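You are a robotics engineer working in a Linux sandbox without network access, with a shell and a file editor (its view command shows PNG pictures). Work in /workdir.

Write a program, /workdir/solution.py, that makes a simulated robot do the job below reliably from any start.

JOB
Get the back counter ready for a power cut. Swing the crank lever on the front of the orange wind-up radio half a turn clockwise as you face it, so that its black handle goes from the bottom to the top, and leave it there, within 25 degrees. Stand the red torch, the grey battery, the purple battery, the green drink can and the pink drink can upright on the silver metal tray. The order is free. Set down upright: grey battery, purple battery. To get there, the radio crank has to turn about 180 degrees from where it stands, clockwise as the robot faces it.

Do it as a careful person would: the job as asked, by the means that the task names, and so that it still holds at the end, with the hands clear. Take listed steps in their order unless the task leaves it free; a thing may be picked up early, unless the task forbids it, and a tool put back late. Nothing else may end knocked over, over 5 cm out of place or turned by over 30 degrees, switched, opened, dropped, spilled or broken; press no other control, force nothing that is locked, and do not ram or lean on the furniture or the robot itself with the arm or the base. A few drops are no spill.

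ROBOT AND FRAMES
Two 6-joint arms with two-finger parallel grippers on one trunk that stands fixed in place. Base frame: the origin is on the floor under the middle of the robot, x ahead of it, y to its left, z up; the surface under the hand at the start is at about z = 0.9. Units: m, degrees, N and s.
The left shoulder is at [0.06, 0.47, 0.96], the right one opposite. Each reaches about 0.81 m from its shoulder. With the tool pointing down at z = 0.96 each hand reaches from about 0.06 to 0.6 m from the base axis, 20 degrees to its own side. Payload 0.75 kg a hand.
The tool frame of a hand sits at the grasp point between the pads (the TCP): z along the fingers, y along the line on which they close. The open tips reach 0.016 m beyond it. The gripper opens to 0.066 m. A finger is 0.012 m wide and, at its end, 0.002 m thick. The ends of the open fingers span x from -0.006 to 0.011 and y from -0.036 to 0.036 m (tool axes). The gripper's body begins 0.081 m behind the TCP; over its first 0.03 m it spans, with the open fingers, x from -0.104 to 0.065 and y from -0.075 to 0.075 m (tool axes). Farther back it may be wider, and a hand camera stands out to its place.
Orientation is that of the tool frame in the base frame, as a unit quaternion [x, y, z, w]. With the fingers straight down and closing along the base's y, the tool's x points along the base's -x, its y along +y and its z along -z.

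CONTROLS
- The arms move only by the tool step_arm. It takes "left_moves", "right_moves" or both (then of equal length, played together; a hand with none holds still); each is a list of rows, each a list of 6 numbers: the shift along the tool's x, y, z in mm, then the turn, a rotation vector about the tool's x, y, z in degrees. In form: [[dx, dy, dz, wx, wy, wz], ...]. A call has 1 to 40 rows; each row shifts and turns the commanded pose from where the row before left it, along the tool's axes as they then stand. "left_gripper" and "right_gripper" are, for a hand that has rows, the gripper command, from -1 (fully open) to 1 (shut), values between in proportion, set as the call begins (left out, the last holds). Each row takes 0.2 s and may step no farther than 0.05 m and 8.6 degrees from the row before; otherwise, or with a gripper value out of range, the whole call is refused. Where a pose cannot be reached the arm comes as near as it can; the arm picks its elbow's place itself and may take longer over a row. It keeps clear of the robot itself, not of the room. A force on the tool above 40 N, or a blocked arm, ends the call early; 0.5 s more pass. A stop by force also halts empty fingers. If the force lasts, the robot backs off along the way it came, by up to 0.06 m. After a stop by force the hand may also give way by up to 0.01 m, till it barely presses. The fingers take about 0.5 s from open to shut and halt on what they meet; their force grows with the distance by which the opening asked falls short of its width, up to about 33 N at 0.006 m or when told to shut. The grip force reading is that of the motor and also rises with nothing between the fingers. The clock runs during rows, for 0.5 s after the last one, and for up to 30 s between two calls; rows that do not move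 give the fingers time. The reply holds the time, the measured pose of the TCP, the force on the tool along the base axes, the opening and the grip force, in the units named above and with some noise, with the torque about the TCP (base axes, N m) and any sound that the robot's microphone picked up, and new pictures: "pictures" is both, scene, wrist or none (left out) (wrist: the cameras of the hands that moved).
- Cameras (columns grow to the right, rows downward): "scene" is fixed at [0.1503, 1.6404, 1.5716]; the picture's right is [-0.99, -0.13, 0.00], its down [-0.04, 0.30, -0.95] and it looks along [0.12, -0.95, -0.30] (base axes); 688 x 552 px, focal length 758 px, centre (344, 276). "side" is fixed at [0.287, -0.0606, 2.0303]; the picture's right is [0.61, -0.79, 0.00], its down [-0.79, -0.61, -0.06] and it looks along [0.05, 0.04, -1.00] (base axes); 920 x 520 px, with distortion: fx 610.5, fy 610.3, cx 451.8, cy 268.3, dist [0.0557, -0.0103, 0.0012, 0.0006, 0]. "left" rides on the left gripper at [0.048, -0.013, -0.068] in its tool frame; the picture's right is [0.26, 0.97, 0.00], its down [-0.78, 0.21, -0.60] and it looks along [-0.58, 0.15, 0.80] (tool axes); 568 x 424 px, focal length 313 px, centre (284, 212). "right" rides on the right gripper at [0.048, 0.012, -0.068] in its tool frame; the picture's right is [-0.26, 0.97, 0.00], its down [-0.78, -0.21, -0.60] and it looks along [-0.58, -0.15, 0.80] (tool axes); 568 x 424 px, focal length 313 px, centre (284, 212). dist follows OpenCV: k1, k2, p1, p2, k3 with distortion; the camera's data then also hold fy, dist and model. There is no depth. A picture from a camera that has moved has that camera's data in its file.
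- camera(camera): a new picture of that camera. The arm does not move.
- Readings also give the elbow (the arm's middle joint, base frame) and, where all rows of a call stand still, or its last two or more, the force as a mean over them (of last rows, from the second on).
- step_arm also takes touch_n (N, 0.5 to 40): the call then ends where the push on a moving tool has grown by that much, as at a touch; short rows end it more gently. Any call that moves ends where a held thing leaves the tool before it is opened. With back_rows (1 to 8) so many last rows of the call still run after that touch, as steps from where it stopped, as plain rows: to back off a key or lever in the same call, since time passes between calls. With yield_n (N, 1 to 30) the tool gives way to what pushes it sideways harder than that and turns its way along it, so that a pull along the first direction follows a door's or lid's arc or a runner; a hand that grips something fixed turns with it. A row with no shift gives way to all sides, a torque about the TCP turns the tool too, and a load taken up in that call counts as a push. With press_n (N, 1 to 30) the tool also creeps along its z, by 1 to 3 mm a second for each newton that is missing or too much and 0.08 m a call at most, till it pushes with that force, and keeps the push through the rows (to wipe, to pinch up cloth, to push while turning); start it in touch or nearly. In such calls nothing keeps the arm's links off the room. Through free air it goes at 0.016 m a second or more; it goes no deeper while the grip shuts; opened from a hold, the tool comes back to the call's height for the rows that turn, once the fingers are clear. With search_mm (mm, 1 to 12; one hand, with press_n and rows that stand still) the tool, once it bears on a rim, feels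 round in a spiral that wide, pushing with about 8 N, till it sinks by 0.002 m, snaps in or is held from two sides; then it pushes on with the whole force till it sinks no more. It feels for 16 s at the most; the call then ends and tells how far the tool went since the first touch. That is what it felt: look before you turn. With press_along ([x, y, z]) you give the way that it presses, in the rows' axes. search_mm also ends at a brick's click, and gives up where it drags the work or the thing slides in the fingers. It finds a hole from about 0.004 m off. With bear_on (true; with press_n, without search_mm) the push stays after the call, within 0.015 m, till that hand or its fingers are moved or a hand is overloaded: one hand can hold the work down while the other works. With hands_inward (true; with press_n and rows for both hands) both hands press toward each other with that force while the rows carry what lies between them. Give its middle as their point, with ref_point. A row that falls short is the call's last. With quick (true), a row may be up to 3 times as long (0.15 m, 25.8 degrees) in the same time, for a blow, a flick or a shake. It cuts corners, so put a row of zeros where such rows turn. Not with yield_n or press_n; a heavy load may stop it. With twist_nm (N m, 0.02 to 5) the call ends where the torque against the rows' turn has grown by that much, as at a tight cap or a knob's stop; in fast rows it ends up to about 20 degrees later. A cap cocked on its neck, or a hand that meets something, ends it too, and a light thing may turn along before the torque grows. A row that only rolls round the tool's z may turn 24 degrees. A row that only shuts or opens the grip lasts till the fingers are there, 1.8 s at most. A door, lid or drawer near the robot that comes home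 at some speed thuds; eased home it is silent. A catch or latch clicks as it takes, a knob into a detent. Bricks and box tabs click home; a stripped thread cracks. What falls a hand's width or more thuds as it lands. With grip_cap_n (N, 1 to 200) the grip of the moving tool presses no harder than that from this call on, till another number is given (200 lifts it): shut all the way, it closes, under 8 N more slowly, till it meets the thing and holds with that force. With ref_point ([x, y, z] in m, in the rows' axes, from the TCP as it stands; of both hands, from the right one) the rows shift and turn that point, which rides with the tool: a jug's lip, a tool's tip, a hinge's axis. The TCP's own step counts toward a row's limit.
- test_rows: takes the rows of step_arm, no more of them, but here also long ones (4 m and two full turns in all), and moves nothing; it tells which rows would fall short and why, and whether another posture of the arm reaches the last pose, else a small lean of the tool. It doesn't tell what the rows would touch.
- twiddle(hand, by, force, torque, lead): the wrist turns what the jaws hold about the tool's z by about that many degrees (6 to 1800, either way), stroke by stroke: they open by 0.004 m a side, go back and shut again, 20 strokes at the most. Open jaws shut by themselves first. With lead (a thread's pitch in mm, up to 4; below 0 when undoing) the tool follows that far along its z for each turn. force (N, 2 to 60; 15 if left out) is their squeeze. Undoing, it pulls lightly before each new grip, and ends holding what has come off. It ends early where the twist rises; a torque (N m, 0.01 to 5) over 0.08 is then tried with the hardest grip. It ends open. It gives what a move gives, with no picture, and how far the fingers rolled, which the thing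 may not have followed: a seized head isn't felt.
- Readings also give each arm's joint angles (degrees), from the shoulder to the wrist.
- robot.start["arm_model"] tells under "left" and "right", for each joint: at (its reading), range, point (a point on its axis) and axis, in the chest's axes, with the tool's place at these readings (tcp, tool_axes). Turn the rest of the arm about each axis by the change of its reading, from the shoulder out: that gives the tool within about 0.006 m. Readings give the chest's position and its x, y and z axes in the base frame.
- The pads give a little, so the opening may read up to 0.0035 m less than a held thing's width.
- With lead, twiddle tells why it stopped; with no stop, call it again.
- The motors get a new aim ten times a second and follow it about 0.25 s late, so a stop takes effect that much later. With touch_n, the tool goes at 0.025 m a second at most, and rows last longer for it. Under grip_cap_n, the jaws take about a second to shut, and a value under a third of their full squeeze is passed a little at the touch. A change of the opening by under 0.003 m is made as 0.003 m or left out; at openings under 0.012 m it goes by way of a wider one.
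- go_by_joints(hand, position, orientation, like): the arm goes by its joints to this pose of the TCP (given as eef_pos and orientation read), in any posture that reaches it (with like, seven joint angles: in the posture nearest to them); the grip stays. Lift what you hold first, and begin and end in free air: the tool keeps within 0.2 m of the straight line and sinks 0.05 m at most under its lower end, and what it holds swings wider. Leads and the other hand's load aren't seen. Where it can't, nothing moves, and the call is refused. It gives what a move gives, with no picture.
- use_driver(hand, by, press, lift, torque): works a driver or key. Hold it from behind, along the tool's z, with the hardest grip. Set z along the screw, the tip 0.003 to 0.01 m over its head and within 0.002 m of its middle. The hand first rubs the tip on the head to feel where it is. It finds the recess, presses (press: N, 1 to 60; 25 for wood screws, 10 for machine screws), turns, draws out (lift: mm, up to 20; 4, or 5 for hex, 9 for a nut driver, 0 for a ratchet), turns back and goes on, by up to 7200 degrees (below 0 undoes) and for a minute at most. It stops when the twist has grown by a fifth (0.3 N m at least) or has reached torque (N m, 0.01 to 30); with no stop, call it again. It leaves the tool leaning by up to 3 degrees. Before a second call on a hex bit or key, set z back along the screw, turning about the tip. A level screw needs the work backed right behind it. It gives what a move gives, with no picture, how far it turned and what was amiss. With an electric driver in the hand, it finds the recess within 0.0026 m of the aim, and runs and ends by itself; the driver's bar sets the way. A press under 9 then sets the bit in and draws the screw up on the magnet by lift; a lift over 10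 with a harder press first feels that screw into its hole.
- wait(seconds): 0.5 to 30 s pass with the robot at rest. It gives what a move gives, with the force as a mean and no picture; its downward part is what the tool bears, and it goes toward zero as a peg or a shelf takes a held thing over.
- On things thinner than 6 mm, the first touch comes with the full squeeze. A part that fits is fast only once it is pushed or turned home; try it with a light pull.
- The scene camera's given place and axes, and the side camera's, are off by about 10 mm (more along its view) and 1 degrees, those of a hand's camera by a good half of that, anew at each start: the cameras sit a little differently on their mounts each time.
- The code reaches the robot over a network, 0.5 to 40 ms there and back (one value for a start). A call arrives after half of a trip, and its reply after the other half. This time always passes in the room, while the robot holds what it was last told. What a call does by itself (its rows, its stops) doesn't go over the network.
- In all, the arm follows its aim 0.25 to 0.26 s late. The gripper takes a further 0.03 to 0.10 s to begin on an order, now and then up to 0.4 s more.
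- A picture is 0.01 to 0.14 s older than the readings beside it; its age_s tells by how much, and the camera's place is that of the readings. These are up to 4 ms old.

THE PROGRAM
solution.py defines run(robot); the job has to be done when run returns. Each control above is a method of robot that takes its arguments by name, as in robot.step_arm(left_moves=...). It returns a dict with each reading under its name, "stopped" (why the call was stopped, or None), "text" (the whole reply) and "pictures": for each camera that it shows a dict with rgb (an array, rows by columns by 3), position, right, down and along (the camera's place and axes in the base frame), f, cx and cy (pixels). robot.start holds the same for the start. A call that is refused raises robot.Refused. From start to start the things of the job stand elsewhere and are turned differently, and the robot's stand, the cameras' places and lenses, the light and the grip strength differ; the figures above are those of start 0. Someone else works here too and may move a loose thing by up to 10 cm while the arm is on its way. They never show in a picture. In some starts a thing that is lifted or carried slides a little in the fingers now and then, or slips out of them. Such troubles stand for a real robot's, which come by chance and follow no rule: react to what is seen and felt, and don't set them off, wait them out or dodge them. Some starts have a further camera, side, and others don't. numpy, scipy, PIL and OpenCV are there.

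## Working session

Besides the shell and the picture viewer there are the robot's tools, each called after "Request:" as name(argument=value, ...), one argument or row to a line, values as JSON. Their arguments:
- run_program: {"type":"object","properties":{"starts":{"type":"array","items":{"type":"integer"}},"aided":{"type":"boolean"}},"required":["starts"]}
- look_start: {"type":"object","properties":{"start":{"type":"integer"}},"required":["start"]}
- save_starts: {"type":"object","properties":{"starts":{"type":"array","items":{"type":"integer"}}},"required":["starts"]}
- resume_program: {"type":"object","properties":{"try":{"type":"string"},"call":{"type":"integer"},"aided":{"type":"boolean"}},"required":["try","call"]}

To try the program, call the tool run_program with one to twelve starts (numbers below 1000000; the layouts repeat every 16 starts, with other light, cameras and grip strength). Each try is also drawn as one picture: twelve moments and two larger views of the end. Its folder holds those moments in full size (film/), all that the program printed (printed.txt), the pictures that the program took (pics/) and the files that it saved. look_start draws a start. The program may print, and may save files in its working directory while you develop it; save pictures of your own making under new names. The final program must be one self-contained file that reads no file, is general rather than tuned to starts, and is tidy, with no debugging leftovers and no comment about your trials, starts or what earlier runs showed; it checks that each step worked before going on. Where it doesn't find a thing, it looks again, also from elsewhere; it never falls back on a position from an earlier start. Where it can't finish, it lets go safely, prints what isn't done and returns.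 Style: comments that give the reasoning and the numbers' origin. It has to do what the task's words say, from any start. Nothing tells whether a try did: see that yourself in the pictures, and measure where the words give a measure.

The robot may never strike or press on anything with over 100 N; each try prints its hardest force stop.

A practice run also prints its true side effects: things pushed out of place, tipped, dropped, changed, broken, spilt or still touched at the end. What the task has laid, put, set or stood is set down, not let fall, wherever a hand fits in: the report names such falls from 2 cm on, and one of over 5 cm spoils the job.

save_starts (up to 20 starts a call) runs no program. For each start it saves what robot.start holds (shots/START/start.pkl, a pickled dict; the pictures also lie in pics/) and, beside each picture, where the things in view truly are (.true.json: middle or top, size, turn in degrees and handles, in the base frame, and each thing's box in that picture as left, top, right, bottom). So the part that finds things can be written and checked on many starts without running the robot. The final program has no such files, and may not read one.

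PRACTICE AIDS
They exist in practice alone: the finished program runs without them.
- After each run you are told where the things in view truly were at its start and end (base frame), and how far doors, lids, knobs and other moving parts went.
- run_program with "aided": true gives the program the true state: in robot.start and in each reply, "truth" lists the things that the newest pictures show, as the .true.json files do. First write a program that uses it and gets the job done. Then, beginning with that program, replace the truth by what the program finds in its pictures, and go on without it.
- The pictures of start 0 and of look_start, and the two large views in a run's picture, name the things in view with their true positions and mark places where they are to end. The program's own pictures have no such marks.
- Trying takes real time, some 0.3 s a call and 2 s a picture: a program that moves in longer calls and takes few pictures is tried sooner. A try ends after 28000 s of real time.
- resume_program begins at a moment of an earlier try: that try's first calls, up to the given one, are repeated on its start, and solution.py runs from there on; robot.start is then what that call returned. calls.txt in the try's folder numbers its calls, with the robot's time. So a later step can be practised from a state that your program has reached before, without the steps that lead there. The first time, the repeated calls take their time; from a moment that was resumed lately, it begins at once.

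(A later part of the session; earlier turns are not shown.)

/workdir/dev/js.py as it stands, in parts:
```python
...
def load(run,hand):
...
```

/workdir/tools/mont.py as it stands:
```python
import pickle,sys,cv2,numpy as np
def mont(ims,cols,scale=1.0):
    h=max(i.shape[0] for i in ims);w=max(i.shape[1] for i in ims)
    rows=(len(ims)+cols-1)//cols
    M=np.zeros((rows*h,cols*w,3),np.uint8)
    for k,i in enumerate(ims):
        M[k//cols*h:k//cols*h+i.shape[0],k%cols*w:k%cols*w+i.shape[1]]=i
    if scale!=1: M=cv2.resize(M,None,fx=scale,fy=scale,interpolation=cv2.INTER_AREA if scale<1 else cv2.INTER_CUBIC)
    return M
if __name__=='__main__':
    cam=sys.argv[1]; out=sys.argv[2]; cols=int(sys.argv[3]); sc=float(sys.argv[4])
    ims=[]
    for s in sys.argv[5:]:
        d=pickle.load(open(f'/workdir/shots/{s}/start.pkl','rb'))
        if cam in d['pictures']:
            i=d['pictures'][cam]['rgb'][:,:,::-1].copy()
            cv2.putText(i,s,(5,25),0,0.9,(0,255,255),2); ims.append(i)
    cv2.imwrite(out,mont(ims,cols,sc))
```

```bash
cd /workdir && cat src/70_plan.py src/80_arm.py
```

```text
# ---------------------------------------------------------------- order, grasps and spots

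# Height of the grasp, width there and opening on the way in. Each is held above its middle, so it
# hangs upright, and far enough below its top to stay in the pads if it slides a little.
Grip = namedtuple("Grip", "height width opening")
GRIPS = {CAN: Grip(0.095, 0.058, OPEN), TORCH: Grip(0.135, 0.053, OPEN), CELL: Grip(0.04, 0.033, 0.054)}
KNOB_OPENING = 0.044
KNOB_HOLD = 0.004       # the handle is held this far beyond the TCP, which spares that much reach
CARRY_HEIGHT = 0.038    # clears the tray's rim of 0.018 though the arm sags
TRAY_FLOOR = np.array([0.18, 0.12])     # half the length and width inside the rim
CRANK = "crank"
Step = namedtuple("Step", "name hand take put")


def above(solid, grasp):
    """Straight over a grasp, with the fingertips a centimetre higher than the thing."""
    return shifted(grasp, UP * (solid.height - GRIPS[solid].height + 0.026))


def lookout(solid, grasp):
    """Drawn back from `above` till most of the thing is in sight. The camera sees no more steeply
    down than the fingers point, so a tall thing and a big lean need more room."""
    back = np.clip(1.1 * solid.height * np.tan(np.radians(grasp[..., 4:5])) - 0.1, 0.045, 0.1)
    return shifted(above(solid, grasp), 0.005 * UP - back * unit(tool_axes(grasp)[..., 2] * [1, 1, 0]))


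class Ways:
    """Poses that a hand could use, each with the stages that lead to it, and what they cost."""

    def __init__(self, hand, stages, width, fixed, extra):
        self.poses, self.known = stages[0], {}
        self.sweep = Sweep(hand, np.array(stages), hand_balls(hand, width))
        self.base = extra + risk(self.sweep.spare.min(0)) + sum(map(self.near, fixed))

    def near(self, obstacle):
        if obstacle not in self.known:
            self.known[obstacle] = risk(self.sweep.gap(obstacle).min(0))
        return self.known[obstacle]

    def cost(self, obstacles):
        return self.base + sum(map(self.near, obstacles))


class Carry:
    """The ways for one hand to stand one thing on the tray. It keeps its lean from the grasp to
    the spot, so the thing comes down as upright as it stood."""

    def __init__(self, scene, thing, hand):
        self.thing, self.hand = thing, hand
        solid, fixed = thing.solid, scene.fixtures()
        grip = GRIPS[solid]
        lean, swing = np.array([25, 35, 45, 55, 62])[:, None, None], np.arange(-45, 46, 15)
        awkward = 0.03 * (swing / 45) ** 2 + 0.03 * ((lean - 42) / 20) ** 2

        def grasps(places):
            points = at_height(places, TOP + grip.height)[:, None]
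            poses = make_poses(points, heading(points - SHOULDER[hand]) + swing, lean)
            return [poses, above(solid, poses), lookout(solid, poses)]

        self.take = Ways(hand, grasps(thing.place[None]), grip.opening, fixed, awkward)
        self.take.base += sum(0.3 * np.exp(-(((self.take.poses - pose)[..., 3:5] / 12) ** 2).sum(-1)) for pose in thing.failed)
        local = np.mgrid[-0.125:0.126:0.03125, -0.066:0.067:0.033].reshape(2, -1).T
        self.spots = scene.from_tray(local)
        rim = risk(TRAY_FLOOR - abs(local) - solid.radius - 0.008).sum(1)
        way = thing.place - self.spots
        stages = grasps(self.spots)
        stages.append(shifted(stages[0], (0.06 * unit(way) + CARRY_HEIGHT * UP)[:, None]))
        self.put = Ways(hand, stages, grip.opening, fixed, awkward + (rim + 0.3 * np.linalg.norm(way, axis=1))[:, None])

    def choices(self, others):
        """(cost, step, what stands there afterwards) for the best few spots."""
        take, put = self.take.cost(others)[:, 0], self.put.cost(others)
        total = take.min(1)[:, None] + put.min(2)
        for x, y, *_, radius, _, _ in others:
            total += risk(np.linalg.norm(self.spots[:, :2] - [x, y], axis=1) - radius - self.thing.solid.radius - 0.012)
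        for spot in np.argsort(total.min(0))[:20]:
            k = total[:, spot].argmin()
            step = Step(self.thing.name, self.hand, self.take.poses[k, 0, take[k].argmin()],
                        self.put.poses[k, spot, put[k, spot].argmin()])
            yield total[k, spot], step, Thing(self.thing.name, self.spots[spot], 0.01).prism()


def crank_poses(handle, angle, azimuth, lean, skew):
    """Poses at the handle. It doesn't spin on its lever, so the hand has to roll along with it or
    it would roll out of the pads. With no skew, a pad faces the way that the handle goes."""
    poses, lever = make_poses(handle, azimuth, lean), angle + skew
    x, y, _ = np.moveaxis((crank_arm(lever)[..., None] * tool_axes(poses)).sum(-2), -1, 0)
    poses[..., 5] = lever + (np.degrees(np.arctan2(y, x)) - lever + 180) % 360 - 180
    return backed(poses, KNOB_HOLD)


def crank_lookout(pose):
    """Drawn back from the handle and upright, where the camera sees it with the radio's panels."""
    return backed(make_poses(pose[..., :3], pose[..., 3], np.minimum(pose[..., 4], 58)), 0.075)


class Stroke:
    """How one hand turns the crank through a part of its half turn.

    Far out, the shoulder's friction alone reads as 30 N, close to the force that stops the arm. So
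    the shoulder stays where it is as far as it can, and the wrist swings the hand."""

    def __init__(self, scene, hand, start, end):
        self.hand, self.angles = hand, np.linspace(start, end, 5)
        self.handles = scene.pivot + handle_offset(self.angles[:, None])
        # Wherever the tray's rim truly runs, the camera under the hand should stay above it.
        self.fixed = [*scene.fixtures(crank=False), prism(scene.pivot - [0.31, 0, 0], (0.2, 0.3), top=TOP + 0.014)]
        things = list(scene.prisms().values())
        seeds = [[INWARD[hand] * azimuth, 60, skew] * 2 for azimuth in (5, 30) for skew in (0, -180)]
        _, self.row = max((maximise(lambda rows: -self.ways(rows).cost(things), seed, [10, 7, 15] * 2, 12, 64)
                           for seed in seeds), key=lambda result: result[0])

    def poses(self, rows, handle, angle):
        """Poses for rows that hold azimuth, lean and skew at the stroke's start and at its end."""
        share = np.clip((angle - self.angles[0]) / (self.angles[-1] - self.angles[0]), -0.3, 1.2)
        return crank_poses(handle, angle, *(rows[..., k] + share * (rows[..., k + 3] - rows[..., k]) for k in range(3)))

    def pose(self, handle, angle):
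        return self.poses(self.row, handle, angle)

    def ways(self, rows):
        poses = self.poses(rows, self.handles, self.angles[:, None])
        axes, (elbow, wrist, _) = tool_axes(poses), arm_shape(self.hand, poses)
        stretch = np.linalg.norm(wrist - SHOULDER[self.hand], axis=-1).max(0)
        shoulder, lift = (abs(np.diff(joint[..., 2], axis=0)).sum(0) for joint in (elbow, wrist))
        slant = abs(axes[..., 0, 1]).max(0)     # of the pads against the handle's axis
        twist = abs((axes[1:, ..., 2] * axes[:-1, ..., 0]).sum(-1)).sum(0)      # of the pads on the handle
        skews = (rows[:, [2, 5]] + 90) % 180 - 90
        awkward = (0.5 * (stretch / 0.58) ** 60 + 8 * shoulder + lift + 0.1 * (slant / 0.35) ** 4 + 0.1 * twist ** 2
                   + 0.025 * ((skews / 30) ** 2).sum(1) + 0.04 * ((rows[:, 5] - rows[:, 2]) / 15) ** 2)
        stages = [*poses, *backed(poses[[0, -1]], 0.05), crank_lookout(poses[0])]
        return Ways(self.hand, stages, 0.028, self.fixed, awkward)


def strokes(scene, hand):
    """What is left of the half turn, in strokes short enough for the handle to stay in the pads."""
    ends = np.linspace(scene.angle, 180, 2 + int(abs(180 - scene.angle) / 52))
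    return (Stroke(scene, hand, start, end) for start, end in zip(ends, ends[1:]))


class Swing:
    """What it costs one hand to turn the crank to the top."""

    def __init__(self, scene, hand):
        self.hand, self.ways = hand, [stroke.ways(stroke.row[None]) for stroke in strokes(scene, hand)]

    def choices(self, others):
        yield sum(ways.cost(others)[0] for ways in self.ways), Step(CRANK, self.hand, None, None), None


def plan(scene, todo, first=None):
    """The cheapest order of the open steps, with a hand, a grasp and a spot for each: a beam search
    that keeps the best few beginnings for each set of finished steps."""
    options = {}
    for name in todo:
        both = [Swing(scene, hand) if name == CRANK else Carry(scene, scene.things[name], hand) for hand in HANDS]
        alone = [next(option.choices([]))[0] for option in both]
        options[name] = [option for option, cost in zip(both, alone) if cost < min(alone) + 0.5]
    beam = [(0.0, [], scene.prisms())]
    for _ in todo:
        grown = {}
        for cost, steps, stands in beam:
            done = {step.name for step in steps}
            for name in [first] if first and not done else [name for name in todo if name not in done]:
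                others = {other: stand for other, stand in stands.items() if other != name}
                for option in options[name]:
                    for extra, step, stand in option.choices(list(others.values())):
                        after = {**others, name: stand} if stand else others
                        grown.setdefault(frozenset(done | {name}), []).append((cost + extra, steps + [step], after))
        beam = []
        for group in grown.values():
            group.sort(key=lambda entry: entry[0])
            distinct = {frozenset(entry[2].values()): entry for entry in reversed(group)}
            beam += sorted(distinct.values(), key=lambda entry: entry[0])[:15]
    return beam[0][:2]

# ---------------------------------------------------------------- one arm

class Setback(Exception):
    """A step didn't work out; the job looks again and plans anew."""


class Arm:
    """One arm. Rows are relative to the commanded pose, so that is kept here beside the readings."""

    def __init__(self, robot, hand):
        self.robot, self.hand = robot, hand
        self.mount, self.opening = np.zeros(3), OPEN
        self.read(robot.start)
        self.command = self.tcp, self.axes
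        self.pose = make_poses(self.tcp, heading(-self.axes[:, 0]), 0)

    def read(self, reply):
        self.tcp = np.array(reply[self.hand + "_eef_pos"])
        self.axes = Rotation.from_quat(reply[self.hand + "_orientation"]).as_matrix()
        self.width, self.picture = reply[self.hand + "_width"], reply["pictures"].get(self.hand)
        self.force, self.reply = np.array(reply[self.hand + "_ft_force"]), reply
        self.pushing = None     # the arm's length and the force, while it is told to push

    def play(self, frames, rest=2, **options):
        """Command (point, axes) frames in turn, then stand still. Gives why it stopped, if it did."""
        rows = []
        for point, axes in frames:
            start, start_axes = self.command
            spin = turn_vector(start_axes.T @ axes)
            count = 1 + int(max(np.linalg.norm(point - start) / 0.045, np.degrees(np.linalg.norm(spin)) / 8))
            rows += [np.r_[1000 * (point - start) @ start_axes @ turn(spin * k / count), np.degrees(spin)] / count
                     for k in range(count)]
            self.command = point, axes
        rows = np.array(rows + [np.zeros(6)] * rest).tolist()
        for k in range(0, len(rows), 40):
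            reply = self.robot.step_arm(**{self.hand + "_moves": rows[k:k + 40]}, **options)
            self.read(reply)
            if reply["stopped"]:    # the command then starts again from where the tool is
                self.command = self.tcp, self.axes
                return reply["stopped"]
            if self.hand + " hand out of reach" in reply["text"]:
                self.reset()
                return "a pose is out of reach"
        return None

    def reset(self):
        """The robot cuts short a command that it can't reach, without telling where to. Sending
        the arm to where it is makes the command known again."""
        self.command = self.tcp, self.axes
        self.read(self.robot.go_by_joints(hand=self.hand, position=self.tcp.tolist(), like=self.reply[self.hand + "_joint angles"],
                                          orientation=self.reply[self.hand + "_orientation"]))

    def follow(self, poses, speed=0.15, **options):
        """Go through poses at about a speed in m/s, easing in and out."""
        poses = np.vstack([self.pose, poses])
        legs = np.diff(poses, axis=0)
        rows = np.maximum(np.linalg.norm(legs[:, :3], axis=1) / (0.2 * speed), abs(legs[:, 3:]).sum(1) / (40 * speed))
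        marks = np.r_[0, np.cumsum(rows + 1e-6)]
        pace = np.sin(np.linspace(0.25, np.pi - 0.25, 1 + int(1.3 * marks[-1]))) ** 0.5
        poses = np.array([np.interp(marks[-1] * np.cumsum(pace) / pace.sum(), marks, column) for column in poses.T]).T
        stopped = self.play(zip(poses[:, :3], tool_axes(poses)), **options)
        self.pose = poses[-1]
        if stopped:
            self.pose = np.r_[self.tcp, poses[np.linalg.norm(poses[:, :3] - self.tcp, axis=1).argmin(), 3:]]
            raise Setback(stopped)

    def shift(self, shift, speed=0.06, **options):
        self.follow(shifted(self.pose, shift), speed, **options)

    def rise(self, height):
        """Straight up till the readings show a height; far out, the tool trails by up to 0.03 m."""
        for _ in range(4):
            if self.tcp[2] < height - 0.004:
                self.shift((height - self.tcp[2]) * UP, 0.05, rest=1)

    def settle(self, point, tolerance):
        """The joints' friction leaves the tool some millimetres off its command, so the command is
        moved by what is missing, till that is within a tolerance: ahead, to the side and up."""
        side = unit(self.axes[:, 1] * [1, 1, 0])
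        frame = np.array([np.cross(side, UP), side, UP])
        for _ in range(7):
            missing = frame @ (point - self.tcp)
            if (abs(missing) <= tolerance).all():
                return
            self.shift(np.clip(0.8 * missing * (abs(missing) > 0.5 * np.array(tolerance)), -0.01, 0.01) @ frame, rest=1)

    def fingers(self, opening, rest=4, **options):
        self.opening = opening
        self.play([], rest, **{self.hand + "_gripper": 1 - 2 * opening / OPEN}, **options)

    def look(self):
        self.play([], 1, pictures="wrist")
        return self.view()

    def view(self):
        return View(self.picture, (self.tcp, self.axes), self.width, self.mount)

    def push(self, pose, force, **options):
        """Make for a pose against a force, which is built up by 6 N a row.

        Along its own length a stretched arm is stiff, some 20 N a millimetre. So the wrist is sent
        that way only so far that the whole reading stays under the 40 N that stop the arm; what is
        left over, the hand makes up by swinging."""
        def length_at(point, axes):
            return np.linalg.norm(point - WRIST_TO_TCP * axes[:, 2] - SHOULDER[self.hand])

        last_length, last_force = self.pushing or (length_at(*self.command), np.zeros(3))
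        line = unit(arm_shape(self.hand, pose)[1] - SHOULDER[self.hand])
        wanted, *nudged = (length_at(pose[:3], tool_axes(pose + nudge)) for nudge in np.eye(6)[[0, 3, 4]])
        softness = (UPPER_ARM ** 2 - wanted ** 2 / 4) / 210
        along, room = line @ (force - last_force - self.force), 28 - 0.6 * np.linalg.norm(force)
        length = np.clip(wanted, last_length - softness * (along + room), last_length - softness * (along - room))
        slope = np.array(nudged) - wanted
        pose = pose + np.r_[0, 0, 0, np.clip(slope * (length - wanted) / (slope @ slope + 0.0005 ** 2), -5, 5), 0]
        self.pose = shifted(pose, (length - length_at(pose[:3], tool_axes(pose))) * line)
        forces = np.linspace(last_force, force, 2 + int(np.linalg.norm(force - last_force) / 6))[1:]
        if not self.play([braced(self.hand, self.pose, force) for force in forces], 1, **options):
            self.pushing = length, force
```

```bash
cd /workdir && cat src/90_job.py dev/hook.py
```

```text
# ---------------------------------------------------------------- the job

GRIP_FORCE = 20         # holds a full can well and doesn't dent it
KNOB_FORCE = 9          # the pads have to twist on the crank's handle; a hard grip triples the effort
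SURVEY_HEIGHT = 1.27    # as high as the wrist can still look down from


def perch(hand, bearing):
    """High and drawn in, out of the other arm's way, with the camera toward a bearing."""
    return from_polar(hand, [0.2, bearing, SURVEY_HEIGHT, 0, 12, 0])


def viewpoint(hand, point, back, height, lean):
    span = point - SHOULDER[hand]
    return from_polar(hand, [np.clip(np.hypot(*span[:2]) - back, 0.19, 0.47), heading(span), height, 0, lean, 0])


class Job:
    def __init__(self, robot):
        self.arms = {hand: Arm(robot, hand) for hand in HANDS}
        self.scene = Scene()
        self.push = 2.0     # what the crank takes, as far as is known

    def travel(self, arm, goal):
        obstacles = [*self.scene.fixtures(), *self.scene.prisms().values()]
        arm.follow(find_route(arm.hand, arm.pose, goal, hand_balls(arm.hand, arm.width), obstacles))

    def park(self, arm):
        goal = perch(arm.hand, heading(at_height(self.scene.tray, TOP) - SHOULDER[arm.hand]))
        if np.linalg.norm(goal[:3] - arm.pose[:3]) > 0.03:
            self.travel(arm, goal)

    def choose(self, hand):
        """The arm that is to work, with the other one out of its way."""
        for arm in self.arms.values():
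            if arm.hand != hand:
                self.park(arm)
        return self.arms[hand]

    def survey(self):
        """Look over the whole counter from high up, where nothing can be hit."""
        scene, views = self.scene, []
        for arm in self.arms.values():
            shots = [(arm.picture, (arm.tcp, arm.axes))]
            for bearing in (50, 25, 0):
                goal = perch(arm.hand, INWARD[arm.hand] * bearing)
                if len(shots) == 1:
                    arm.follow(arm.pose + [0, 0, 0.05, 0, 10, 0], rest=0)
                arm.follow(from_polar(arm.hand, np.linspace(to_polar(arm.hand, arm.pose), to_polar(arm.hand, goal), 9)),
                           pictures="wrist")
                shots.append((arm.picture, (arm.tcp, arm.axes)))
            quality, mount = fit_mount([picture for picture, _ in shots], shots[-1][1])
            if quality > 0.3:
                arm.mount = mount
            views += [View(picture, pose, OPEN, arm.mount) for picture, pose in shots]
        radio = max((RadioSighting(view) for view in views[0::4] + views[1::4]), key=lambda sighting: sighting.score)
        scene.pivot, scene.pivot_error, scene.angle = radio.place, radio.error, radio.angle
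        scene.tray = fit_box(views, "tray")[1]
        for name in ("basket", "cash box"):
            score, pose = fit_box(views, name)
            if score > 0.2:
                scene.boxes[name] = pose
        scene.see_things(views)
        self.view_tray()

    def view_tray(self):
        """Both hands look at the tray from close above; their errors partly cancel."""
        views = []
        for hand in HANDS:
            arm = self.choose(hand)
            self.travel(arm, viewpoint(hand, at_height(self.scene.tray, TOP), 0.12, 1.18, 8))
            views.append(arm.look())
        self.fits = [fit_box([view], "tray", self.scene.tray) for view in views]
        self.scene.tray = np.mean([pose for _, pose in self.fits], 0)
        return self.scene.see_things(views)

    def open_steps(self):
        return [CRANK] * int(abs(self.scene.angle - 180) > 12) + [name for name in LOOKS if not self.scene.on_tray(name)]

    def preview(self, step):
        """A look from a safe height at what a step is about, and at what stands round it."""
        scene, arm = self.scene, self.choose(step.hand)
        if step.name == CRANK:
            self.travel(arm, viewpoint(arm.hand, scene.pivot, 0.22, 1.12, 30))
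        else:
            self.travel(arm, viewpoint(arm.hand, scene.things[step.name].place, 0.12, 1.12, 20))
        view = arm.look()
        seen = scene.see_things([view])
        if not (scene.see_radio(view) if step.name == CRANK else step.name in seen):
            raise Setback(f"the {step.name} isn't where it was")

    # ---- the crank

    def swing_crank(self, step):
        """Stroke by stroke, with a close look before and after each."""
        scene, arm = self.scene, self.choose(step.hand)
        arm.fingers(KNOB_OPENING)
        for _ in range(9):
            stroke, believed = next(strokes(scene, arm.hand)), scene.angle
            self.travel(arm, crank_lookout(stroke.pose(stroke.handles[0, 0], believed)))
            sighting = scene.see_radio(arm.look())
            if not sighting:
                raise Setback("the crank isn't in sight")
            if CRANK not in self.open_steps():
                return
            if abs(scene.angle - believed) < 15:
                self.take_handle(arm, stroke.pose(sighting.handle, scene.angle))
                try:
                    self.wind(arm, stroke)
                finally:
                    self.leave_handle(arm)
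        raise Setback("the crank doesn't get to the top")

    def take_handle(self, arm, hold):
        """Come down on the handle from above and behind: on its way down and out the hand stays a
        little over its command, so it can't sink on to the tray."""
        near = shifted(backed(hold, 0.035), 0.004 * UP)
        arm.follow(shifted(backed(hold, 0.06), 0.015 * UP))
        arm.follow(near, 0.06)
        arm.settle(near[:3], [0.003, 0.003, 0.005])
        arm.shift(hold[:3] - arm.tcp + 0.003 * UP, 0.05)
        arm.settle(hold[:3], [0.003, 0.0025, 0.0025])
        arm.fingers(0, 7, grip_cap_n=KNOB_FORCE)
        if not 0.016 < arm.width < 0.032:
            self.leave_handle(arm)
            raise Setback("the crank's handle isn't in the fingers")

    def leave_handle(self, arm):
        """Stop pushing, open and draw back. Moving in lets the hand sink, so the command is first
        raised through the slack that the shoulder's friction leaves."""
        arm.pose = np.r_[arm.tcp, arm.pose[3:]]
        arm.play([(arm.tcp, arm.axes)])
        arm.fingers(KNOB_OPENING)
        arm.follow([shifted(arm.pose, 0.015 * UP), shifted(backed(arm.pose, 0.06), 0.02 * UP)], 0.08)

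    def wind(self, arm, stroke):
        """Lead the handle round to the end of a stroke. Each command lies a few degrees ahead of
        it, and beyond that by as much as the arm gives way to the push. That push grows while the
        crank stays behind and drops when it runs ahead."""
        scene, goal = self.scene, stroke.angles[-1]
        handle = arm.tcp + KNOB_HOLD * arm.axes[:, 2]
        centre, way = handle - CRANK_RADIUS * crank_arm(scene.angle), np.sign(goal - scene.angle)
        stalls = 0
        while way * (goal - scene.angle) > 2 and stalls < 14:
            before, aim = scene.angle, scene.angle + 8 * way
            arm.push(stroke.pose(handle + CRANK_RADIUS * (crank_arm(aim) - crank_arm(before)), aim),
                     self.push * crank_arm(aim + 90 * way), grip_cap_n=max(KNOB_FORCE, 4 + self.push / 2))
            handle = arm.tcp + KNOB_HOLD * arm.axes[:, 2]
            _, y, z = handle - centre
            if abs(np.hypot(y, z) - CRANK_RADIUS) > 0.013 or arm.width < 0.016:
                raise Setback("the crank's handle slipped out")
            scene.angle = (np.degrees(np.arctan2(y, -z)) + 90) % 360 - 90
            stalls += way * (scene.angle - before) < 2
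            # A degree of the crank is 0.9 mm, for which the arm pushes with about 0.3 N.
            self.push = np.clip(self.push + 0.3 * way * (aim - scene.angle), 0, 30)
        self.push = max(self.push - 2, 0)

    # ---- the five things

    def stand_on_tray(self, step):
        scene, arm = self.scene, self.choose(step.hand)
        thing = scene.things[step.name]
        solid, grip = thing.solid, GRIPS[thing.solid]
        arm.fingers(grip.opening)
        self.travel(arm, lookout(solid, step.take))
        sighting = scene.see_things([arm.look()]).get(step.name)
        if not sighting:
            raise Setback(f"the {step.name} isn't where it was")
        if level_distance(sighting.place, step.take) > 0.02:
            return
        self.pick(arm, thing, sighting, step.take)
        self.carry(arm, thing, step.put)
        self.set_down(arm, thing)

    def pick(self, arm, thing, sighting, grasp):
        solid, grip = thing.solid, GRIPS[thing.solid]
        grasp = np.r_[sighting.foot + sighting.axis * grip.height, grasp[3:]]
        over = above(solid, grasp)
        arm.follow(over, 0.08)
        arm.settle(over[:3], [0.003, 0.0012, 0.01])
        self.check = fit_standing(arm.look(), thing.name, sighting.place, 0.004)
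        arm.shift(grasp[:3] - over[:3], 0.05)
        if arm.tcp[2] - grasp[2] > 0.014:
            arm.follow(over, 0.08)
            raise Setback(f"a finger came down on the {thing.name}")
        arm.settle(grasp[:3], [0.004, 0.003, 0.003])
        arm.fingers(0, 7, grip_cap_n=GRIP_FORCE)
        if abs(arm.width - grip.width + 0.001) > 0.006:
            arm.fingers(grip.opening)
            arm.follow(over, 0.08)
            raise Setback(f"the {thing.name} isn't in the fingers")
        self.grasp_height = arm.tcp[2]
        arm.rise(self.grasp_height + CARRY_HEIGHT)

    def carry(self, arm, thing, put):
        scene, solid, grip = self.scene, thing.solid, GRIPS[thing.solid]
        heights = np.linspace(0.5 * solid.radius, solid.height - 0.5 * solid.radius, 5) - grip.height
        load = np.c_[heights[:, None] * arm.axes[2], np.full(5, solid.radius)]
        obstacles = [*scene.fixtures(), *scene.prisms(thing.name).values()]
        goal = np.r_[put[:2], arm.pose[2], put[3:]]
        arm.follow(find_route(arm.hand, arm.pose, goal, np.r_[hand_balls(arm.hand, arm.width), load], obstacles, scene.edge()), 0.09)
        arm.settle(goal[:3], [0.006, 0.006, 1.0])

    def set_down(self, arm, thing):
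        scene, solid, grip = self.scene, thing.solid, GRIPS[thing.solid]
        start, limit = arm.tcp[2], arm.pose[2] - 0.045
        while arm.tcp[2] > min(start - 0.005, self.grasp_height + 0.022) and arm.pose[2] > limit:
            arm.shift(-0.012 * UP, 0.04, rest=1)
        heights = [arm.tcp[2] + 0.005, arm.tcp[2]]
        while len(heights) < 3 or heights[-3] - heights[-1] > 0.003:
            arm.shift(-0.005 * UP, 0.03, rest=1)
            heights.append(arm.tcp[2])
        put = np.r_[arm.tcp, arm.pose[3:]]
        thing.place, thing.error = at_height(arm.tcp, TOP), 0.008
        arm.fingers(grip.opening)
        arm.rise(above(solid, put)[2])
        arm.follow(shifted(lookout(solid, put), SAG * UP), 0.08)
        if thing.name not in scene.see_things([arm.look()]):
            raise Setback(f"the {thing.name} doesn't stand where it was put")

    def withdraw(self, arm):
        """After a setback: open and go straight up, above everything that stands."""
        if arm.tcp[2] < 1.08:
            arm.fingers(OPEN)
            for _ in range(3):
                try:
                    arm.follow([shifted(backed(arm.pose, 0.04), 0.02 * UP)], 0.06)
                    return arm.rise(1.09)
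                except Setback as why:
                    print("While drawing back:", why)

    def viewpoints(self, name):
        """Where to look for a thing: round its last place first, then over the whole counter."""
        if name in self.scene.things:
            place = self.scene.things[name].place
            for hand in sorted(HANDS, key=lambda hand: level_distance(place, SHOULDER[hand])):
                yield hand, viewpoint(hand, place, 0.12, 1.13, 20)
                yield hand, viewpoint(hand, place, 0.05, 1.2, 5)
        for hand in HANDS:
            for radius, bearing in ((0.22, -20), (0.4, -10), (0.4, 20), (0.22, 20), (0.22, 55), (0.42, 45)):
                yield hand, from_polar(hand, [radius, INWARD[hand] * bearing, 1.2, 0, 10, 0])

    def look_for(self, name):
        for hand, pose in self.viewpoints(name):
            arm = self.choose(hand)
            self.travel(arm, pose)
            if name in self.scene.see_things([arm.look()]):
                return True
        return False

    def work(self):
        self.survey()
        given_up = []
        for _ in range(20):
            todo = [name for name in self.open_steps() if name not in given_up]
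            if not todo:
                break
            step = None
            try:
                for name in todo:
                    if name != CRANK and (name not in self.scene.things or self.scene.things[name].lost):
                        if not self.look_for(name):
                            given_up.append(name)
                        break
                else:
                    step = plan(self.scene, todo)[1][0]
                    self.preview(step)
                    step = plan(self.scene, todo, step.name)[1][0]
                    (self.swing_crank if step.name == CRANK else self.stand_on_tray)(step)
            except Setback as why:
                print("Setback:", why)
                if step and step.name != CRANK:
                    thing = self.scene.things[step.name]
                    if self.arms[step.hand].opening == 0:
                        thing.place = at_height(self.arms[step.hand].tcp, TOP)
                    thing.lost, thing.error = True, 0.03
                for arm in self.arms.values():
                    self.withdraw(arm)
        self.view_tray()
        for arm in self.arms.values():
            self.park(arm)


def run(robot):
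    Job(robot).work()

# ================= DEBUG HOOK
import pickle, time, traceback
np.set_printoptions(precision=3, suppress=True, linewidth=220)
_LOG=[]; _F=open('trace.txt','w'); _T={}
def dbg(*a): print('[%d]'%len(_LOG),*a,file=_F,flush=True)
def mm(v): return '('+' '.join('%.1f'%(1000*x) for x in np.ravel(v))+')'
class _Rob:
    def __init__(s,r): s.r=r; s.start=r.start; s.Refused=r.Refused; s.keep('start',{},r.start)
    def keep(s,name,kw,rep):
        _LOG.append((name,kw,rep)); _T['last']=rep
        if rep.get('truth'): _T['truth']=rep['truth']
        if rep.get('stopped'): dbg('STOPPED',rep['stopped'][16:110])
        return rep
    def __getattr__(s,name): return lambda **kw: s.keep(name,kw,getattr(s.r,name)(**kw))
_TN={'red torch':'torch','grey battery':'torch battery','purple battery':'torch battery','green can':'drink can','pink can':'drink can'}
def _near(name,p):
    c=[t for t in _T.get('truth',[]) if t['name']==_TN.get(name,name)]
    return min(c,key=lambda t:level_distance(t['centre'],p)) if c else None
def _wrap(cls,name,after=None,before=None):
    f=getattr(cls,name)
    def g(s,*a,**k):
        if before: before(s,*a,**k)
        r=f(s,*a,**k)
        if after: after(s,r,*a,**k)
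        return r
    setattr(cls,name,g)
def _play(s,r,*a,**k):
    L=_T['last']; import inspect
    who=[f.function for f in inspect.stack(0)[2:9] if f.function not in('g','follow','push')][:2]
    dbg('  ',s.hand[0],'/'.join(who[::-1]),'t%.0f'%L['time'],'(%.0f %.0f %.1f)'%tuple(1000*s.tcp),'lag',mm(s.tcp-s.command[0]),'r%.1f'%np.degrees(np.linalg.norm(turn_vector(s.axes@s.command[1].T))),'F','%.0f,%.0f,%.0f'%tuple(L[s.hand+'_ft_force']),'w%.1f g%.0f'%(1000*s.width,L[s.hand+'_finger_force']),*(['ang %.0f'%_T['job'].scene.angle,'push %.0f'%_T['job'].push,s.pose[3:].round(),'q',np.round(L[s.hand+'_joint angles'])[[1,3]]] if 'wind' in who else []))
_wrap(Arm,'play',_play)
def _st(s,r,views):
    for n,g in r.items():
        t=_near(n,g.place)
        dbg('see',n,'%.2f seen %.2f rng %.2f'%(g.score,g.seen,g.range),'at',mm(s.things[n].place[:2]),*(['err',mm((g.place-t['centre'])[:2]),'tilt',t['tilt']] if t else []),'axis',np.degrees(g.axis[:2]).round(1))
_wrap(Scene,'see_things',_st)
def _sr(s,r,view):
    t=_near('radio crank',s.pivot)
    dbg('radio',r and ('%.2f %.0f'%(r.score,r.angle),mm(r.place)),*([t['now'],mm(r.handle-t['handles'][0])] if t and r else []))
_wrap(Scene,'see_radio',_sr)
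def _vt(s,r):
    t=_near('baking tray',s.scene.tray); T=s.scene.tray
    dbg('tray',T,*([mm(T[:2]-t['centre'][:2]),'%.1f'%((np.degrees(T[2])-t['yaw']+90)%180-90)] if t else []),s.scene.boxes,s.scene.pivot)
def _vt2(s,r):
    _vt(s,r); t=_near('baking tray',s.scene.tray)
    if t: dbg('trayfits',*['%.2f %s %.1f |'%(q,mm(T[:2]-t['centre'][:2]),(np.degrees(T[2])-t['yaw']+90)%180-90) for q,T in s.fits])
_wrap(Job,'view_tray',_vt2,lambda s:_vt(s,None))
_plan=plan
def plan(scene,todo,*a):
    c,st=r=_plan(scene,todo,*a); dbg('PLAN %.2f'%c,[x.name[:6]+x.hand[0] for x in st],st[0].take,st[0].put); return r
_run=run
def run(robot):
    _wrap(Job,'__init__',lambda s,r,*a:_T.__setitem__('job',s))
    try: _run(_Rob(robot))
    except Exception: dbg(traceback.format_exc()); raise
    finally:
        pickle.dump(_LOG,open('log.pkl','wb')); print('calls',len(_LOG),'time',_T['last']['time'],'cpu %.0f'%time.process_time())
def _pk(s,r,arm,thing,sighting,grasp):
    c=s.check; h=GRIPS[thing.solid].height; side=tool_axes(grasp)[:,1]
    d=(c.foot+c.axis*h)-(sighting.foot+sighting.axis*h)
    dbg('hover check %.2f seen %.2f'%(c.score,c.seen),'side',mm(d@side),'ahead',mm(d@np.cross(side,UP)),'up',mm(d[2]))
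_wrap(Job,'pick',_pk)

def _sb(s,*a): Exception.__init__(s,*a); dbg('SETBACK',*a)
Setback.__init__=_sb
```

```bash
cd /workdir && ls runs | tail -10 && d=$(ls -d runs/019_*39*) && ls $d $d/film && ls $d/pics | head -50 && grep -n -m1 -B32 -A12 STOPPED $d/trace.txt | cut -c1-220
```

```text
018_start25
018_start27
019_start32
019_start33
019_start34
019_start35
019_start36
019_start37
019_start38
019_start39
runs/019_start39:
calls.txt
film
film.png
log.pkl
pics
printed.txt
solution.py
trace.txt

runs/019_start39/film:
00_0s.png
01_45s.png
02_90s.png
03_115s.png
04_146s.png
05_186s.png
06_296s.png
07_375s.png
08_463s.png
09_586s.png
10_822s.png
11_954s.png
000_left.json
000_left.png
000_right.json
000_right.png
000_scene.json
000_scene.png
000_side.json
000_side.png
002_left.json
002_left.png
003_left.json
003_left.png
005_left.json
005_left.png
007_right.json
007_right.png
009_right.json
009_right.png
010_right.json
010_right.png
015_left.json
015_left.png
019_right.json
019_right.png
023_left.json
023_left.png
028_left.json
028_left.png
059_left.json
059_left.png
078_left.json
078_left.png
091_left.json
091_left.png
095_left.json
095_left.png
108_left.json
108_left.png
111_left.json
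111_left.png
124_left.json
124_left.png
127_left.json
127_left.png
140_left.json
140_left.png
143_left.json
143_left.png
156_left.json
156_left.png
47-[34]    l swing_crank/wind t100 (673 148 943.0) lag (-10.0 -31.3 -4.8) r2.9 F 13,-19,2 w21.8 g11 ang 3 push 13 [-11.  51. -19.] q [44. 58.]
48-[35]    l swing_crank/wind t101 (674 151 943.2) lag (-10.8 -33.8 -8.1) r3.2 F 11,-20,0 w21.5 g11 ang 7 push 14 [ -9.  51. -15.] q [44. 58.]
49-[36]    l swing_crank/wind t102 (674 155 943.5) lag (-12.6 -35.0 -12.2) r3.2 F 4,-15,-1 w21.5 g10 ang 10 push 15 [ -8.  51. -11.] q [44. 58.]
50-[37]    l swing_crank/wind t103 (674 159 944.4) lag (-12.9 -35.3 -17.4) r3.1 F 16,-24,0 w21.5 g10 ang 15 push 16 [-7. 51. -6.] q [44. 58.]
51-[38]    l swing_crank/wind t104 (674 164 946.3) lag (-13.8 -34.8 -23.1) r3.5 F 5,-16,-4 w21.5 g13 ang 20 push 17 [-5. 51.  0.] q [44. 58.]
52-[39]    l swing_crank/wind t105 (675 168 948.2) lag (-13.3 -34.1 -30.3) r3.6 F 9,-19,-6 w21.1 g11 ang 26 push 18 [-3. 52.  7.] q [44. 58.]
53-[40]    l swing_crank/wind t106 (675 172 950.9) lag (-13.7 -33.2 -36.5) r4.0 F 1,-12,-9 w20.3 g13 ang 31 push 19 [-1. 52. 13.] q [44. 58.]
54-[41]    l swing_crank/wind t107 (676 177 956.1) lag (-13.3 -30.1 -41.3) r4.1 F -2,-12,-10 w20.7 g13 ang 36 push 20 [ 1. 52. 18.] q [44. 57.]
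55-[42]    l swing_crank/leave_handle t109 (676 177 955.7) lag (0.3 -0.6 -0.4) r0.7 F -8,3,3 w20.3 g12
56-[43]    l leave_handle/fingers t110 (676 176 956.1) lag (0.6 -1.2 0.0) r0.7 F -5,2,2 w44.1 g0
57-[44]    l swing_crank/leave_handle t112 (633 175 994.4) lag (4.2 -1.5 -18.4) r1.0 F 21,-13,-2 w44.1 g0
58-[45]    l swing_crank/travel t115 (604 168 993.5) lag (-0.2 0.5 2.2) r0.8 F -14,13,1 w44.1 g0
59-[46]    l swing_crank/look t116 (604 168 993.5) lag (-0.2 0.5 2.2) r0.8 F -14,14,-1 w44.1 g0
60-[46] radio ('0.55 49', '(733.6 140.3 985.0)') 50.0 (-4.5 -2.7 1.0)
61-[47]    l swing_crank/take_handle t120 (612 168 1003.8) lag (-0.9 -1.0 2.8) r0.8 F -15,12,-1 w44.1 g0
62-[48]    l swing_crank/take_handle t122 (633 170 980.0) lag (-1.9 -1.1 2.5) r0.5 F -15,11,1 w44.1 g0
63-[49]    l take_handle/shift t124 (666 174 959.2) lag (-0.7 -1.8 2.7) r0.5 F -18,11,2 w44.1 g0
64-[50]    l settle/shift t125 (666 174 957.2) lag (-0.6 -2.1 3.2) r0.4 F -16,11,3 w44.1 g0
65-[51]    l take_handle/fingers t128 (668 174 957.0) lag (1.1 -2.2 3.0) r0.9 F -4,2,2 w23.8 g7
66-[52]    l swing_crank/wind t130 (668 179 962.7) lag (-10.6 -21.1 -45.4) r4.1 F -9,-5,-13 w23.8 g13 ang 49 push 17 [ 8. 62. 56.] q [43. 63.]
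67-[53]    l swing_crank/wind t131 (669 182 970.1) lag (-6.3 -16.4 -48.3) r4.0 F 10,-16,-12 w23.4 g12 ang 57 push 17 [ 9. 64. 63.] q [43. 63.]
68-[54]    l swing_crank/wind t132 (669 184 977.2) lag (-5.8 -10.8 -51.8) r4.5 F -9,1,-15 w23.4 g12 ang 67 push 17 [11. 67. 72.] q [43. 63.]
69-[55]    l swing_crank/wind t133 (669 184 985.0) lag (-3.2 -5.5 -52.8) r4.7 F -7,1,-15 w23.0 g13 ang 75 push 17 [12. 69. 79.] q [43. 63.]
70-[56]    l swing_crank/wind t134 (670 182 997.2) lag (-0.5 -1.1 -48.0) r4.1 F -13,8,-16 w23.0 g12 ang 85 push 16 [13. 72. 88.] q [43. 63.]
71-[57]    l swing_crank/leave_handle t135 (670 182 996.7) lag (0.1 -0.2 -0.5) r0.2 F -16,11,-1 w23.0 g11
72-[58]    l leave_handle/fingers t136 (670 182 997.6) lag (0.4 -0.2 0.4) r0.5 F -12,10,-0 w44.1 g0
73-[59]    l swing_crank/leave_handle t139 (618 167 1017.3) lag (4.2 -2.2 -18.4) r1.1 F 18,-15,-2 w44.1 g0
74-[60]    l swing_crank/travel t146 (599 197 1036.3) lag (-1.7 0.4 2.0) r0.7 F -15,9,-2 w44.1 g0
75-[61]    l swing_crank/look t146 (599 197 1036.4) lag (-1.6 0.4 2.1) r0.7 F -14,9,-2 w44.1 g0
76-[61] radio ('0.60 106', '(732.6 139.8 985.0)') 106.4 (-5.9 -2.0 6.4)
77-[62]    l swing_crank/take_handle t154 (606 192 1047.1) lag (0.5 0.2 8.4) r2.1 F 3,-1,5 w44.1 g0
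78-[63]    l swing_crank/take_handle t155 (628 190 1023.7) lag (-2.0 0.2 3.1) r0.8 F -14,7,2 w44.1 g0
79:[64] STOPPED  (left hand): the force on the tool passed its limit at 63 N (the readings are from after the 
80-[64]    l take_handle/shift t157 (648 185 1015.6) lag (0.0 0.0 0.0) r0.0 F -14,0,5 w45.2 g4
81-[64] SETBACK stopped in row 5 (left hand): the force on the tool passed its limit at 63 N (the readings are from after the stop); the commanded pose is now the measured one
82-[65]    l withdraw/fingers t158 (648 186 1015.7) lag (0.2 0.5 0.1) r2.5 F -2,0,0 w65.9 g0
83-[66]    l work/withdraw t160 (614 191 1035.6) lag (4.1 2.1 -11.5) r2.4 F 16,-8,-5 w65.9 g0
84-[67]    l rise/shift t163 (611 192 1083.1) lag (1.6 2.7 -18.4) r2.3 F 2,0,-8 w65.9 g0
85-[68]    l rise/shift t164 (612 192 1089.6) lag (2.1 2.5 -18.8) r2.4 F 1,0,-7 w65.9 g0
86-[68] PLAN 1.48 ['crankl', 'red tol', 'purpler', 'grey br', 'pink cl', 'green l'] None None
87-[70]    l preview/travel t176 (484 269 1107.7) lag (2.0 6.2 -12.3) r2.5 F -0,-2,-9 w65.9 g0
88-[71]    l preview/look t177 (484 269 1107.7) lag (2.0 6.2 -12.3) r2.5 F -0,0,-9 w65.9 g0
89-[71] radio ('0.59 105', '(744.5 142.5 985.0)') 106.4 (6.2 1.8 15.2)
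90-[71] PLAN 1.48 ['crankl', 'red tol', 'purpler', 'grey br', 'pink cl', 'green l'] None None
91-[72]    l swing_crank/fingers t183 (484 269 1108.3) lag (2.1 6.5 -11.7) r2.7 F 3,-2,-3 w42.9 g0
```

```bash
cd /workdir && cat tools/show.py dev/lib.py tools/ed.py tools/build.sh tools/exp.sh; cat exp/crank.py; ls dev tools exp
```

```text
import sys,cv2,glob,os
sys.path.insert(0,'/workdir/tools')
from mont import mont
# show.py run out cols scale pattern...
run,out,cols,sc=sys.argv[1:5]
ims=[]
for pat in sys.argv[5:]:
    for f in sorted(glob.glob(f'/workdir/runs/{run}*/pics/{pat}.png')):
        i=cv2.imread(f); cv2.putText(i,os.path.basename(f)[:-4],(5,20),0,0.6,(0,255,255),2); ims.append(i)
cv2.imwrite('/workdir/view/'+out,mont(ims,int(cols),float(sc)))
print(len(ims))
import sys,glob; sys.path.insert(0,'/workdir/dev')
from data import *
from viz import mont
for f in sorted(glob.glob('/workdir/src/[1-7]*.py')): exec(compile(open(f).read(),f,'exec'))
MO=pickle.load(open('/workdir/dev/mounts3.pkl','rb'))
np.set_printoptions(precision=3,suppress=True,linewidth=200)
def line(im,v,a,b,col): cv2.line(im,tuple(np.int32(np.clip(v.project(a),-3000,3000)*16-8)),tuple(np.int32(np.clip(v.project(b),-3000,3000)*16-8)),col,1,cv2.LINE_AA,4)
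def draw_pts(im,v,X,T,w,col=(0,255,0)):
    for x,t,k in zip(X[0],T[0],np.broadcast_to(w,X.shape[:2])[0]):
        if k>0: line(im,v,x-t*.3,x+t*.3,col)
def draw(im,v,g,col=(0,255,0)):
    draw_pts(im,v,*LOOKS[g.name][0].outline(v.eye,g.foot[None],g.axis[None]),col)
    cv2.putText(im,'%s %.2f %.2f'%(g.name[:2]+g.name[-3],g.edges,g.colour),tuple(np.int32(np.clip(v.project(g.foot),12,400+0*v.centre))),0,.45,(255,255,0),1)
TN={'red torch':'torch','grey battery':'torch battery','purple battery':'torch battery','green can':'drink can','pink can':'drink can'}
def sub(path,old,new,cnt=1):
    path='/workdir/'+path; s=open(path).read(); assert old in s,(path,old[:70]); open(path,'w').write(s.replace(old,new,cnt))
def between(path,a,b,new):
    path='/workdir/'+path; s=open(path).read(); i=s.index(a); j=s.index(b,i+1) if b else len(s); open(path,'w').write(s[:i]+new+s[j:])
#!/bin/bash
cd /workdir
if [ "$1" = final ]; then cat src/[0-9]*.py > solution.py; else cat src/[0-9]*.py dev/hook.py > solution.py; fi
python -m py_compile solution.py && wc -l solution.py
#!/bin/bash
# exp.sh FILE : sources + hook + an experiment that defines _run(robot)
cd /workdir; cat src/[0-9]*.py dev/hook.py exp/$1.py > solution.py; python -m py_compile solution.py && echo built

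def _run(robot):
    j=Job(robot); j.survey()
    try:
        step=plan(j.scene,[CRANK])[1][0]; j.preview(step); step=plan(j.scene,[CRANK])[1][0]; j.swing_crank(step)
    except Setback as e: print('Setback',e); dbg('Setback',e)
    for a in j.arms.values(): j.park(a)
_wrap(Job,'wind',None,lambda s,arm,st:dbg('STROKE',st.angles[[0,-1]].round(),st.row.round(),'cost %.2f'%st.ways(st.row[None]).cost([])[0]))
dev:
base.py
colours.pkl
data.py
det0.pkl
det1.pkl
e1.py
e2.py
e3.py
e4.py
f1.py
f2.py
fing.pkl
fits.pkl
hook.py
js.py
js2.py
js3.py
js4.py
js5.py
js6.py
k1.py
k2.py
k3.py
layouts.pkl
lib.py
mounts.pkl
mounts3.pkl
p0.py
p1.py
p2.py
p3.py
p4.py
radio.pkl
t1.py
t10.py
t11.py
t2.py
t3.py
t4.py
t5.py
t6.py
t7.py
t8.py
t9.py
t_ik.py
v1.py
v10.py
v2.py
v3.py
v4.py
v5.py
v6.py
v7.py
v8.py
v9.py
vis0.py
viz.py
w1.py

exp:
c1.py
c2.py
c3.py
crank.py

tools:
build.sh
cr.sh
cr2.py
ed.py
exp.sh
mont.py
show.py
truth.py
```

```bash
cd /workdir && export OMP_NUM_THREADS=1 && python tools/show.py 019_start39 a.png 2 1.0 '059_left' '078_left' && cat > /tmp/a.py <<'E'
import pickle,numpy as np
L=pickle.load(open('/workdir/runs/019_start39/log.pkl','rb'))
for i in range(58,66):
    n,kw,r=L[i]; print(i+1,n,len(kw.get('left_moves',[])),r['left_eef_pos'],r['left_orientation'],r['left_joint angles'],r['left_ft_force'],r['left_wrist_torque'],r['left_width'])
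print([t for t in L[60][2]['truth'] if 'crank' in t['name']])
print(L[63][2]['text'])
E
python /tmp/a.py
```

```text
2
59 step_arm 9 [0.6185, 0.1672, 1.0173] [0.495, 0.645, 0.452, 0.367] [42.8, 35.7, 0.0, 71.3, -78.9, 53.4, 9.0] [17.8, -14.7, -2.0] [-0.2, 0.15, -0.42] 0.0441
60 step_arm 29 [0.5989, 0.197, 1.0363] [0.043, 0.872, -0.03, 0.486] [34.5, 20.2, 0.0, 85.2, -52.7, 30.4, 64.9] [-14.7, 8.6, -2.1] [0.18, 0.03, 0.18] 0.0441
61 step_arm 1 [0.599, 0.197, 1.0364] [0.043, 0.872, -0.03, 0.487] [34.5, 20.3, 0.0, 85.2, -52.7, 30.4, 64.9] [-14.1, 8.6, -2.4] [0.18, 0.03, 0.15] 0.0441
62 step_arm 31 [0.6065, 0.1924, 1.0471] [0.695, 0.388, 0.494, 0.351] [35.9, 21.0, 0.0, 92.4, -100.4, 29.0, -5.0] [3.0, -0.6, 5.1] [-0.25, 0.23, -0.31] 0.0441
63 step_arm 6 [0.6279, 0.19, 1.0237] [0.701, 0.386, 0.493, 0.342] [34.6, 26.0, 0.0, 88.5, -101.5, 28.2, -4.7] [-14.3, 7.4, 1.9] [0.07, -0.12, 0.43] 0.0441
64 step_arm 7 [0.6476, 0.1853, 1.0156] [0.706, 0.376, 0.505, 0.325] [34.1, 30.4, 0.0, 82.7, -98.6, 28.5, -10.5] [-14.4, 0.5, 4.7] [0.44, 0.49, 0.96] 0.0452
65 step_arm 4 [0.6478, 0.1858, 1.0157] [0.701, 0.386, 0.494, 0.34] [33.7, 30.0, 0.0, 83.2, -99.7, 27.2, -7.3] [-1.5, 0.0, 0.3] [0.07, -0.1, 0.35] 0.0659
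66 step_arm 8 [0.6136, 0.1912, 1.0356] [0.704, 0.393, 0.478, 0.347] [35.1, 22.6, 0.0, 90.8, -97.1, 27.2, -7.7] [15.9, -8.5, -4.7] [-0.07, 0.1, -0.51] 0.0659
[{'name': 'radio crank', 'centre': [0.707, 0.163, 0.992], 'handles': [[0.673, 0.188, 0.999]], 'moves': 'turns', 'axis': [1.0, 0.0, 0.0], 'pivot': [0.735, 0.14, 0.985], 'now': 106.4, 'shut_open': [0.0, 360.0]}]
time: 156.9
left_eef_pos: [0.6476, 0.1853, 1.0156]
left_orientation: [0.706, 0.376, 0.505, 0.325]
left_ft_force: [-14.4, 0.5, 4.7]
left_wrist_torque: [0.44, 0.49, 0.96]
left_width: 0.0452
left_finger_force: 4.0
left_joint angles: [34.1, 30.4, 0.0, 82.7, -98.6, 28.5, -10.5]
left_elbow: [0.2279, 0.3561, 1.1889]
right_eef_pos: [0.1913, -0.3306, 1.2669]
right_orientation: [-0.395, 0.911, 0.048, 0.109]
right_ft_force: [0.3, 0.5, -0.6]
right_wrist_torque: [0.03, -0.07, -0.01]
right_width: 0.0659
right_finger_force: 0.1
right_joint angles: [46.5, -25.4, 0.0, 72.4, 0.2, 119.4, -0.3]
right_elbow: [0.0082, -0.524, 1.2569]
left joints allow a turn about the tool's z of: [170.0, -180.0]
chest position: [-0.0008, 0.0003, 0.9599]
chest axes: [[1.0, -0.0001, 0.0009], [0.0001, 1.0, -0.0003], [-0.0009, 0.0003, 1.0]]
stops so far: 1, the hardest at 63 N
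stopped in row 5 (left hand): the force on the tool passed its limit at 63 N (the readings are from after the stop); the commanded pose is now the measured one
```

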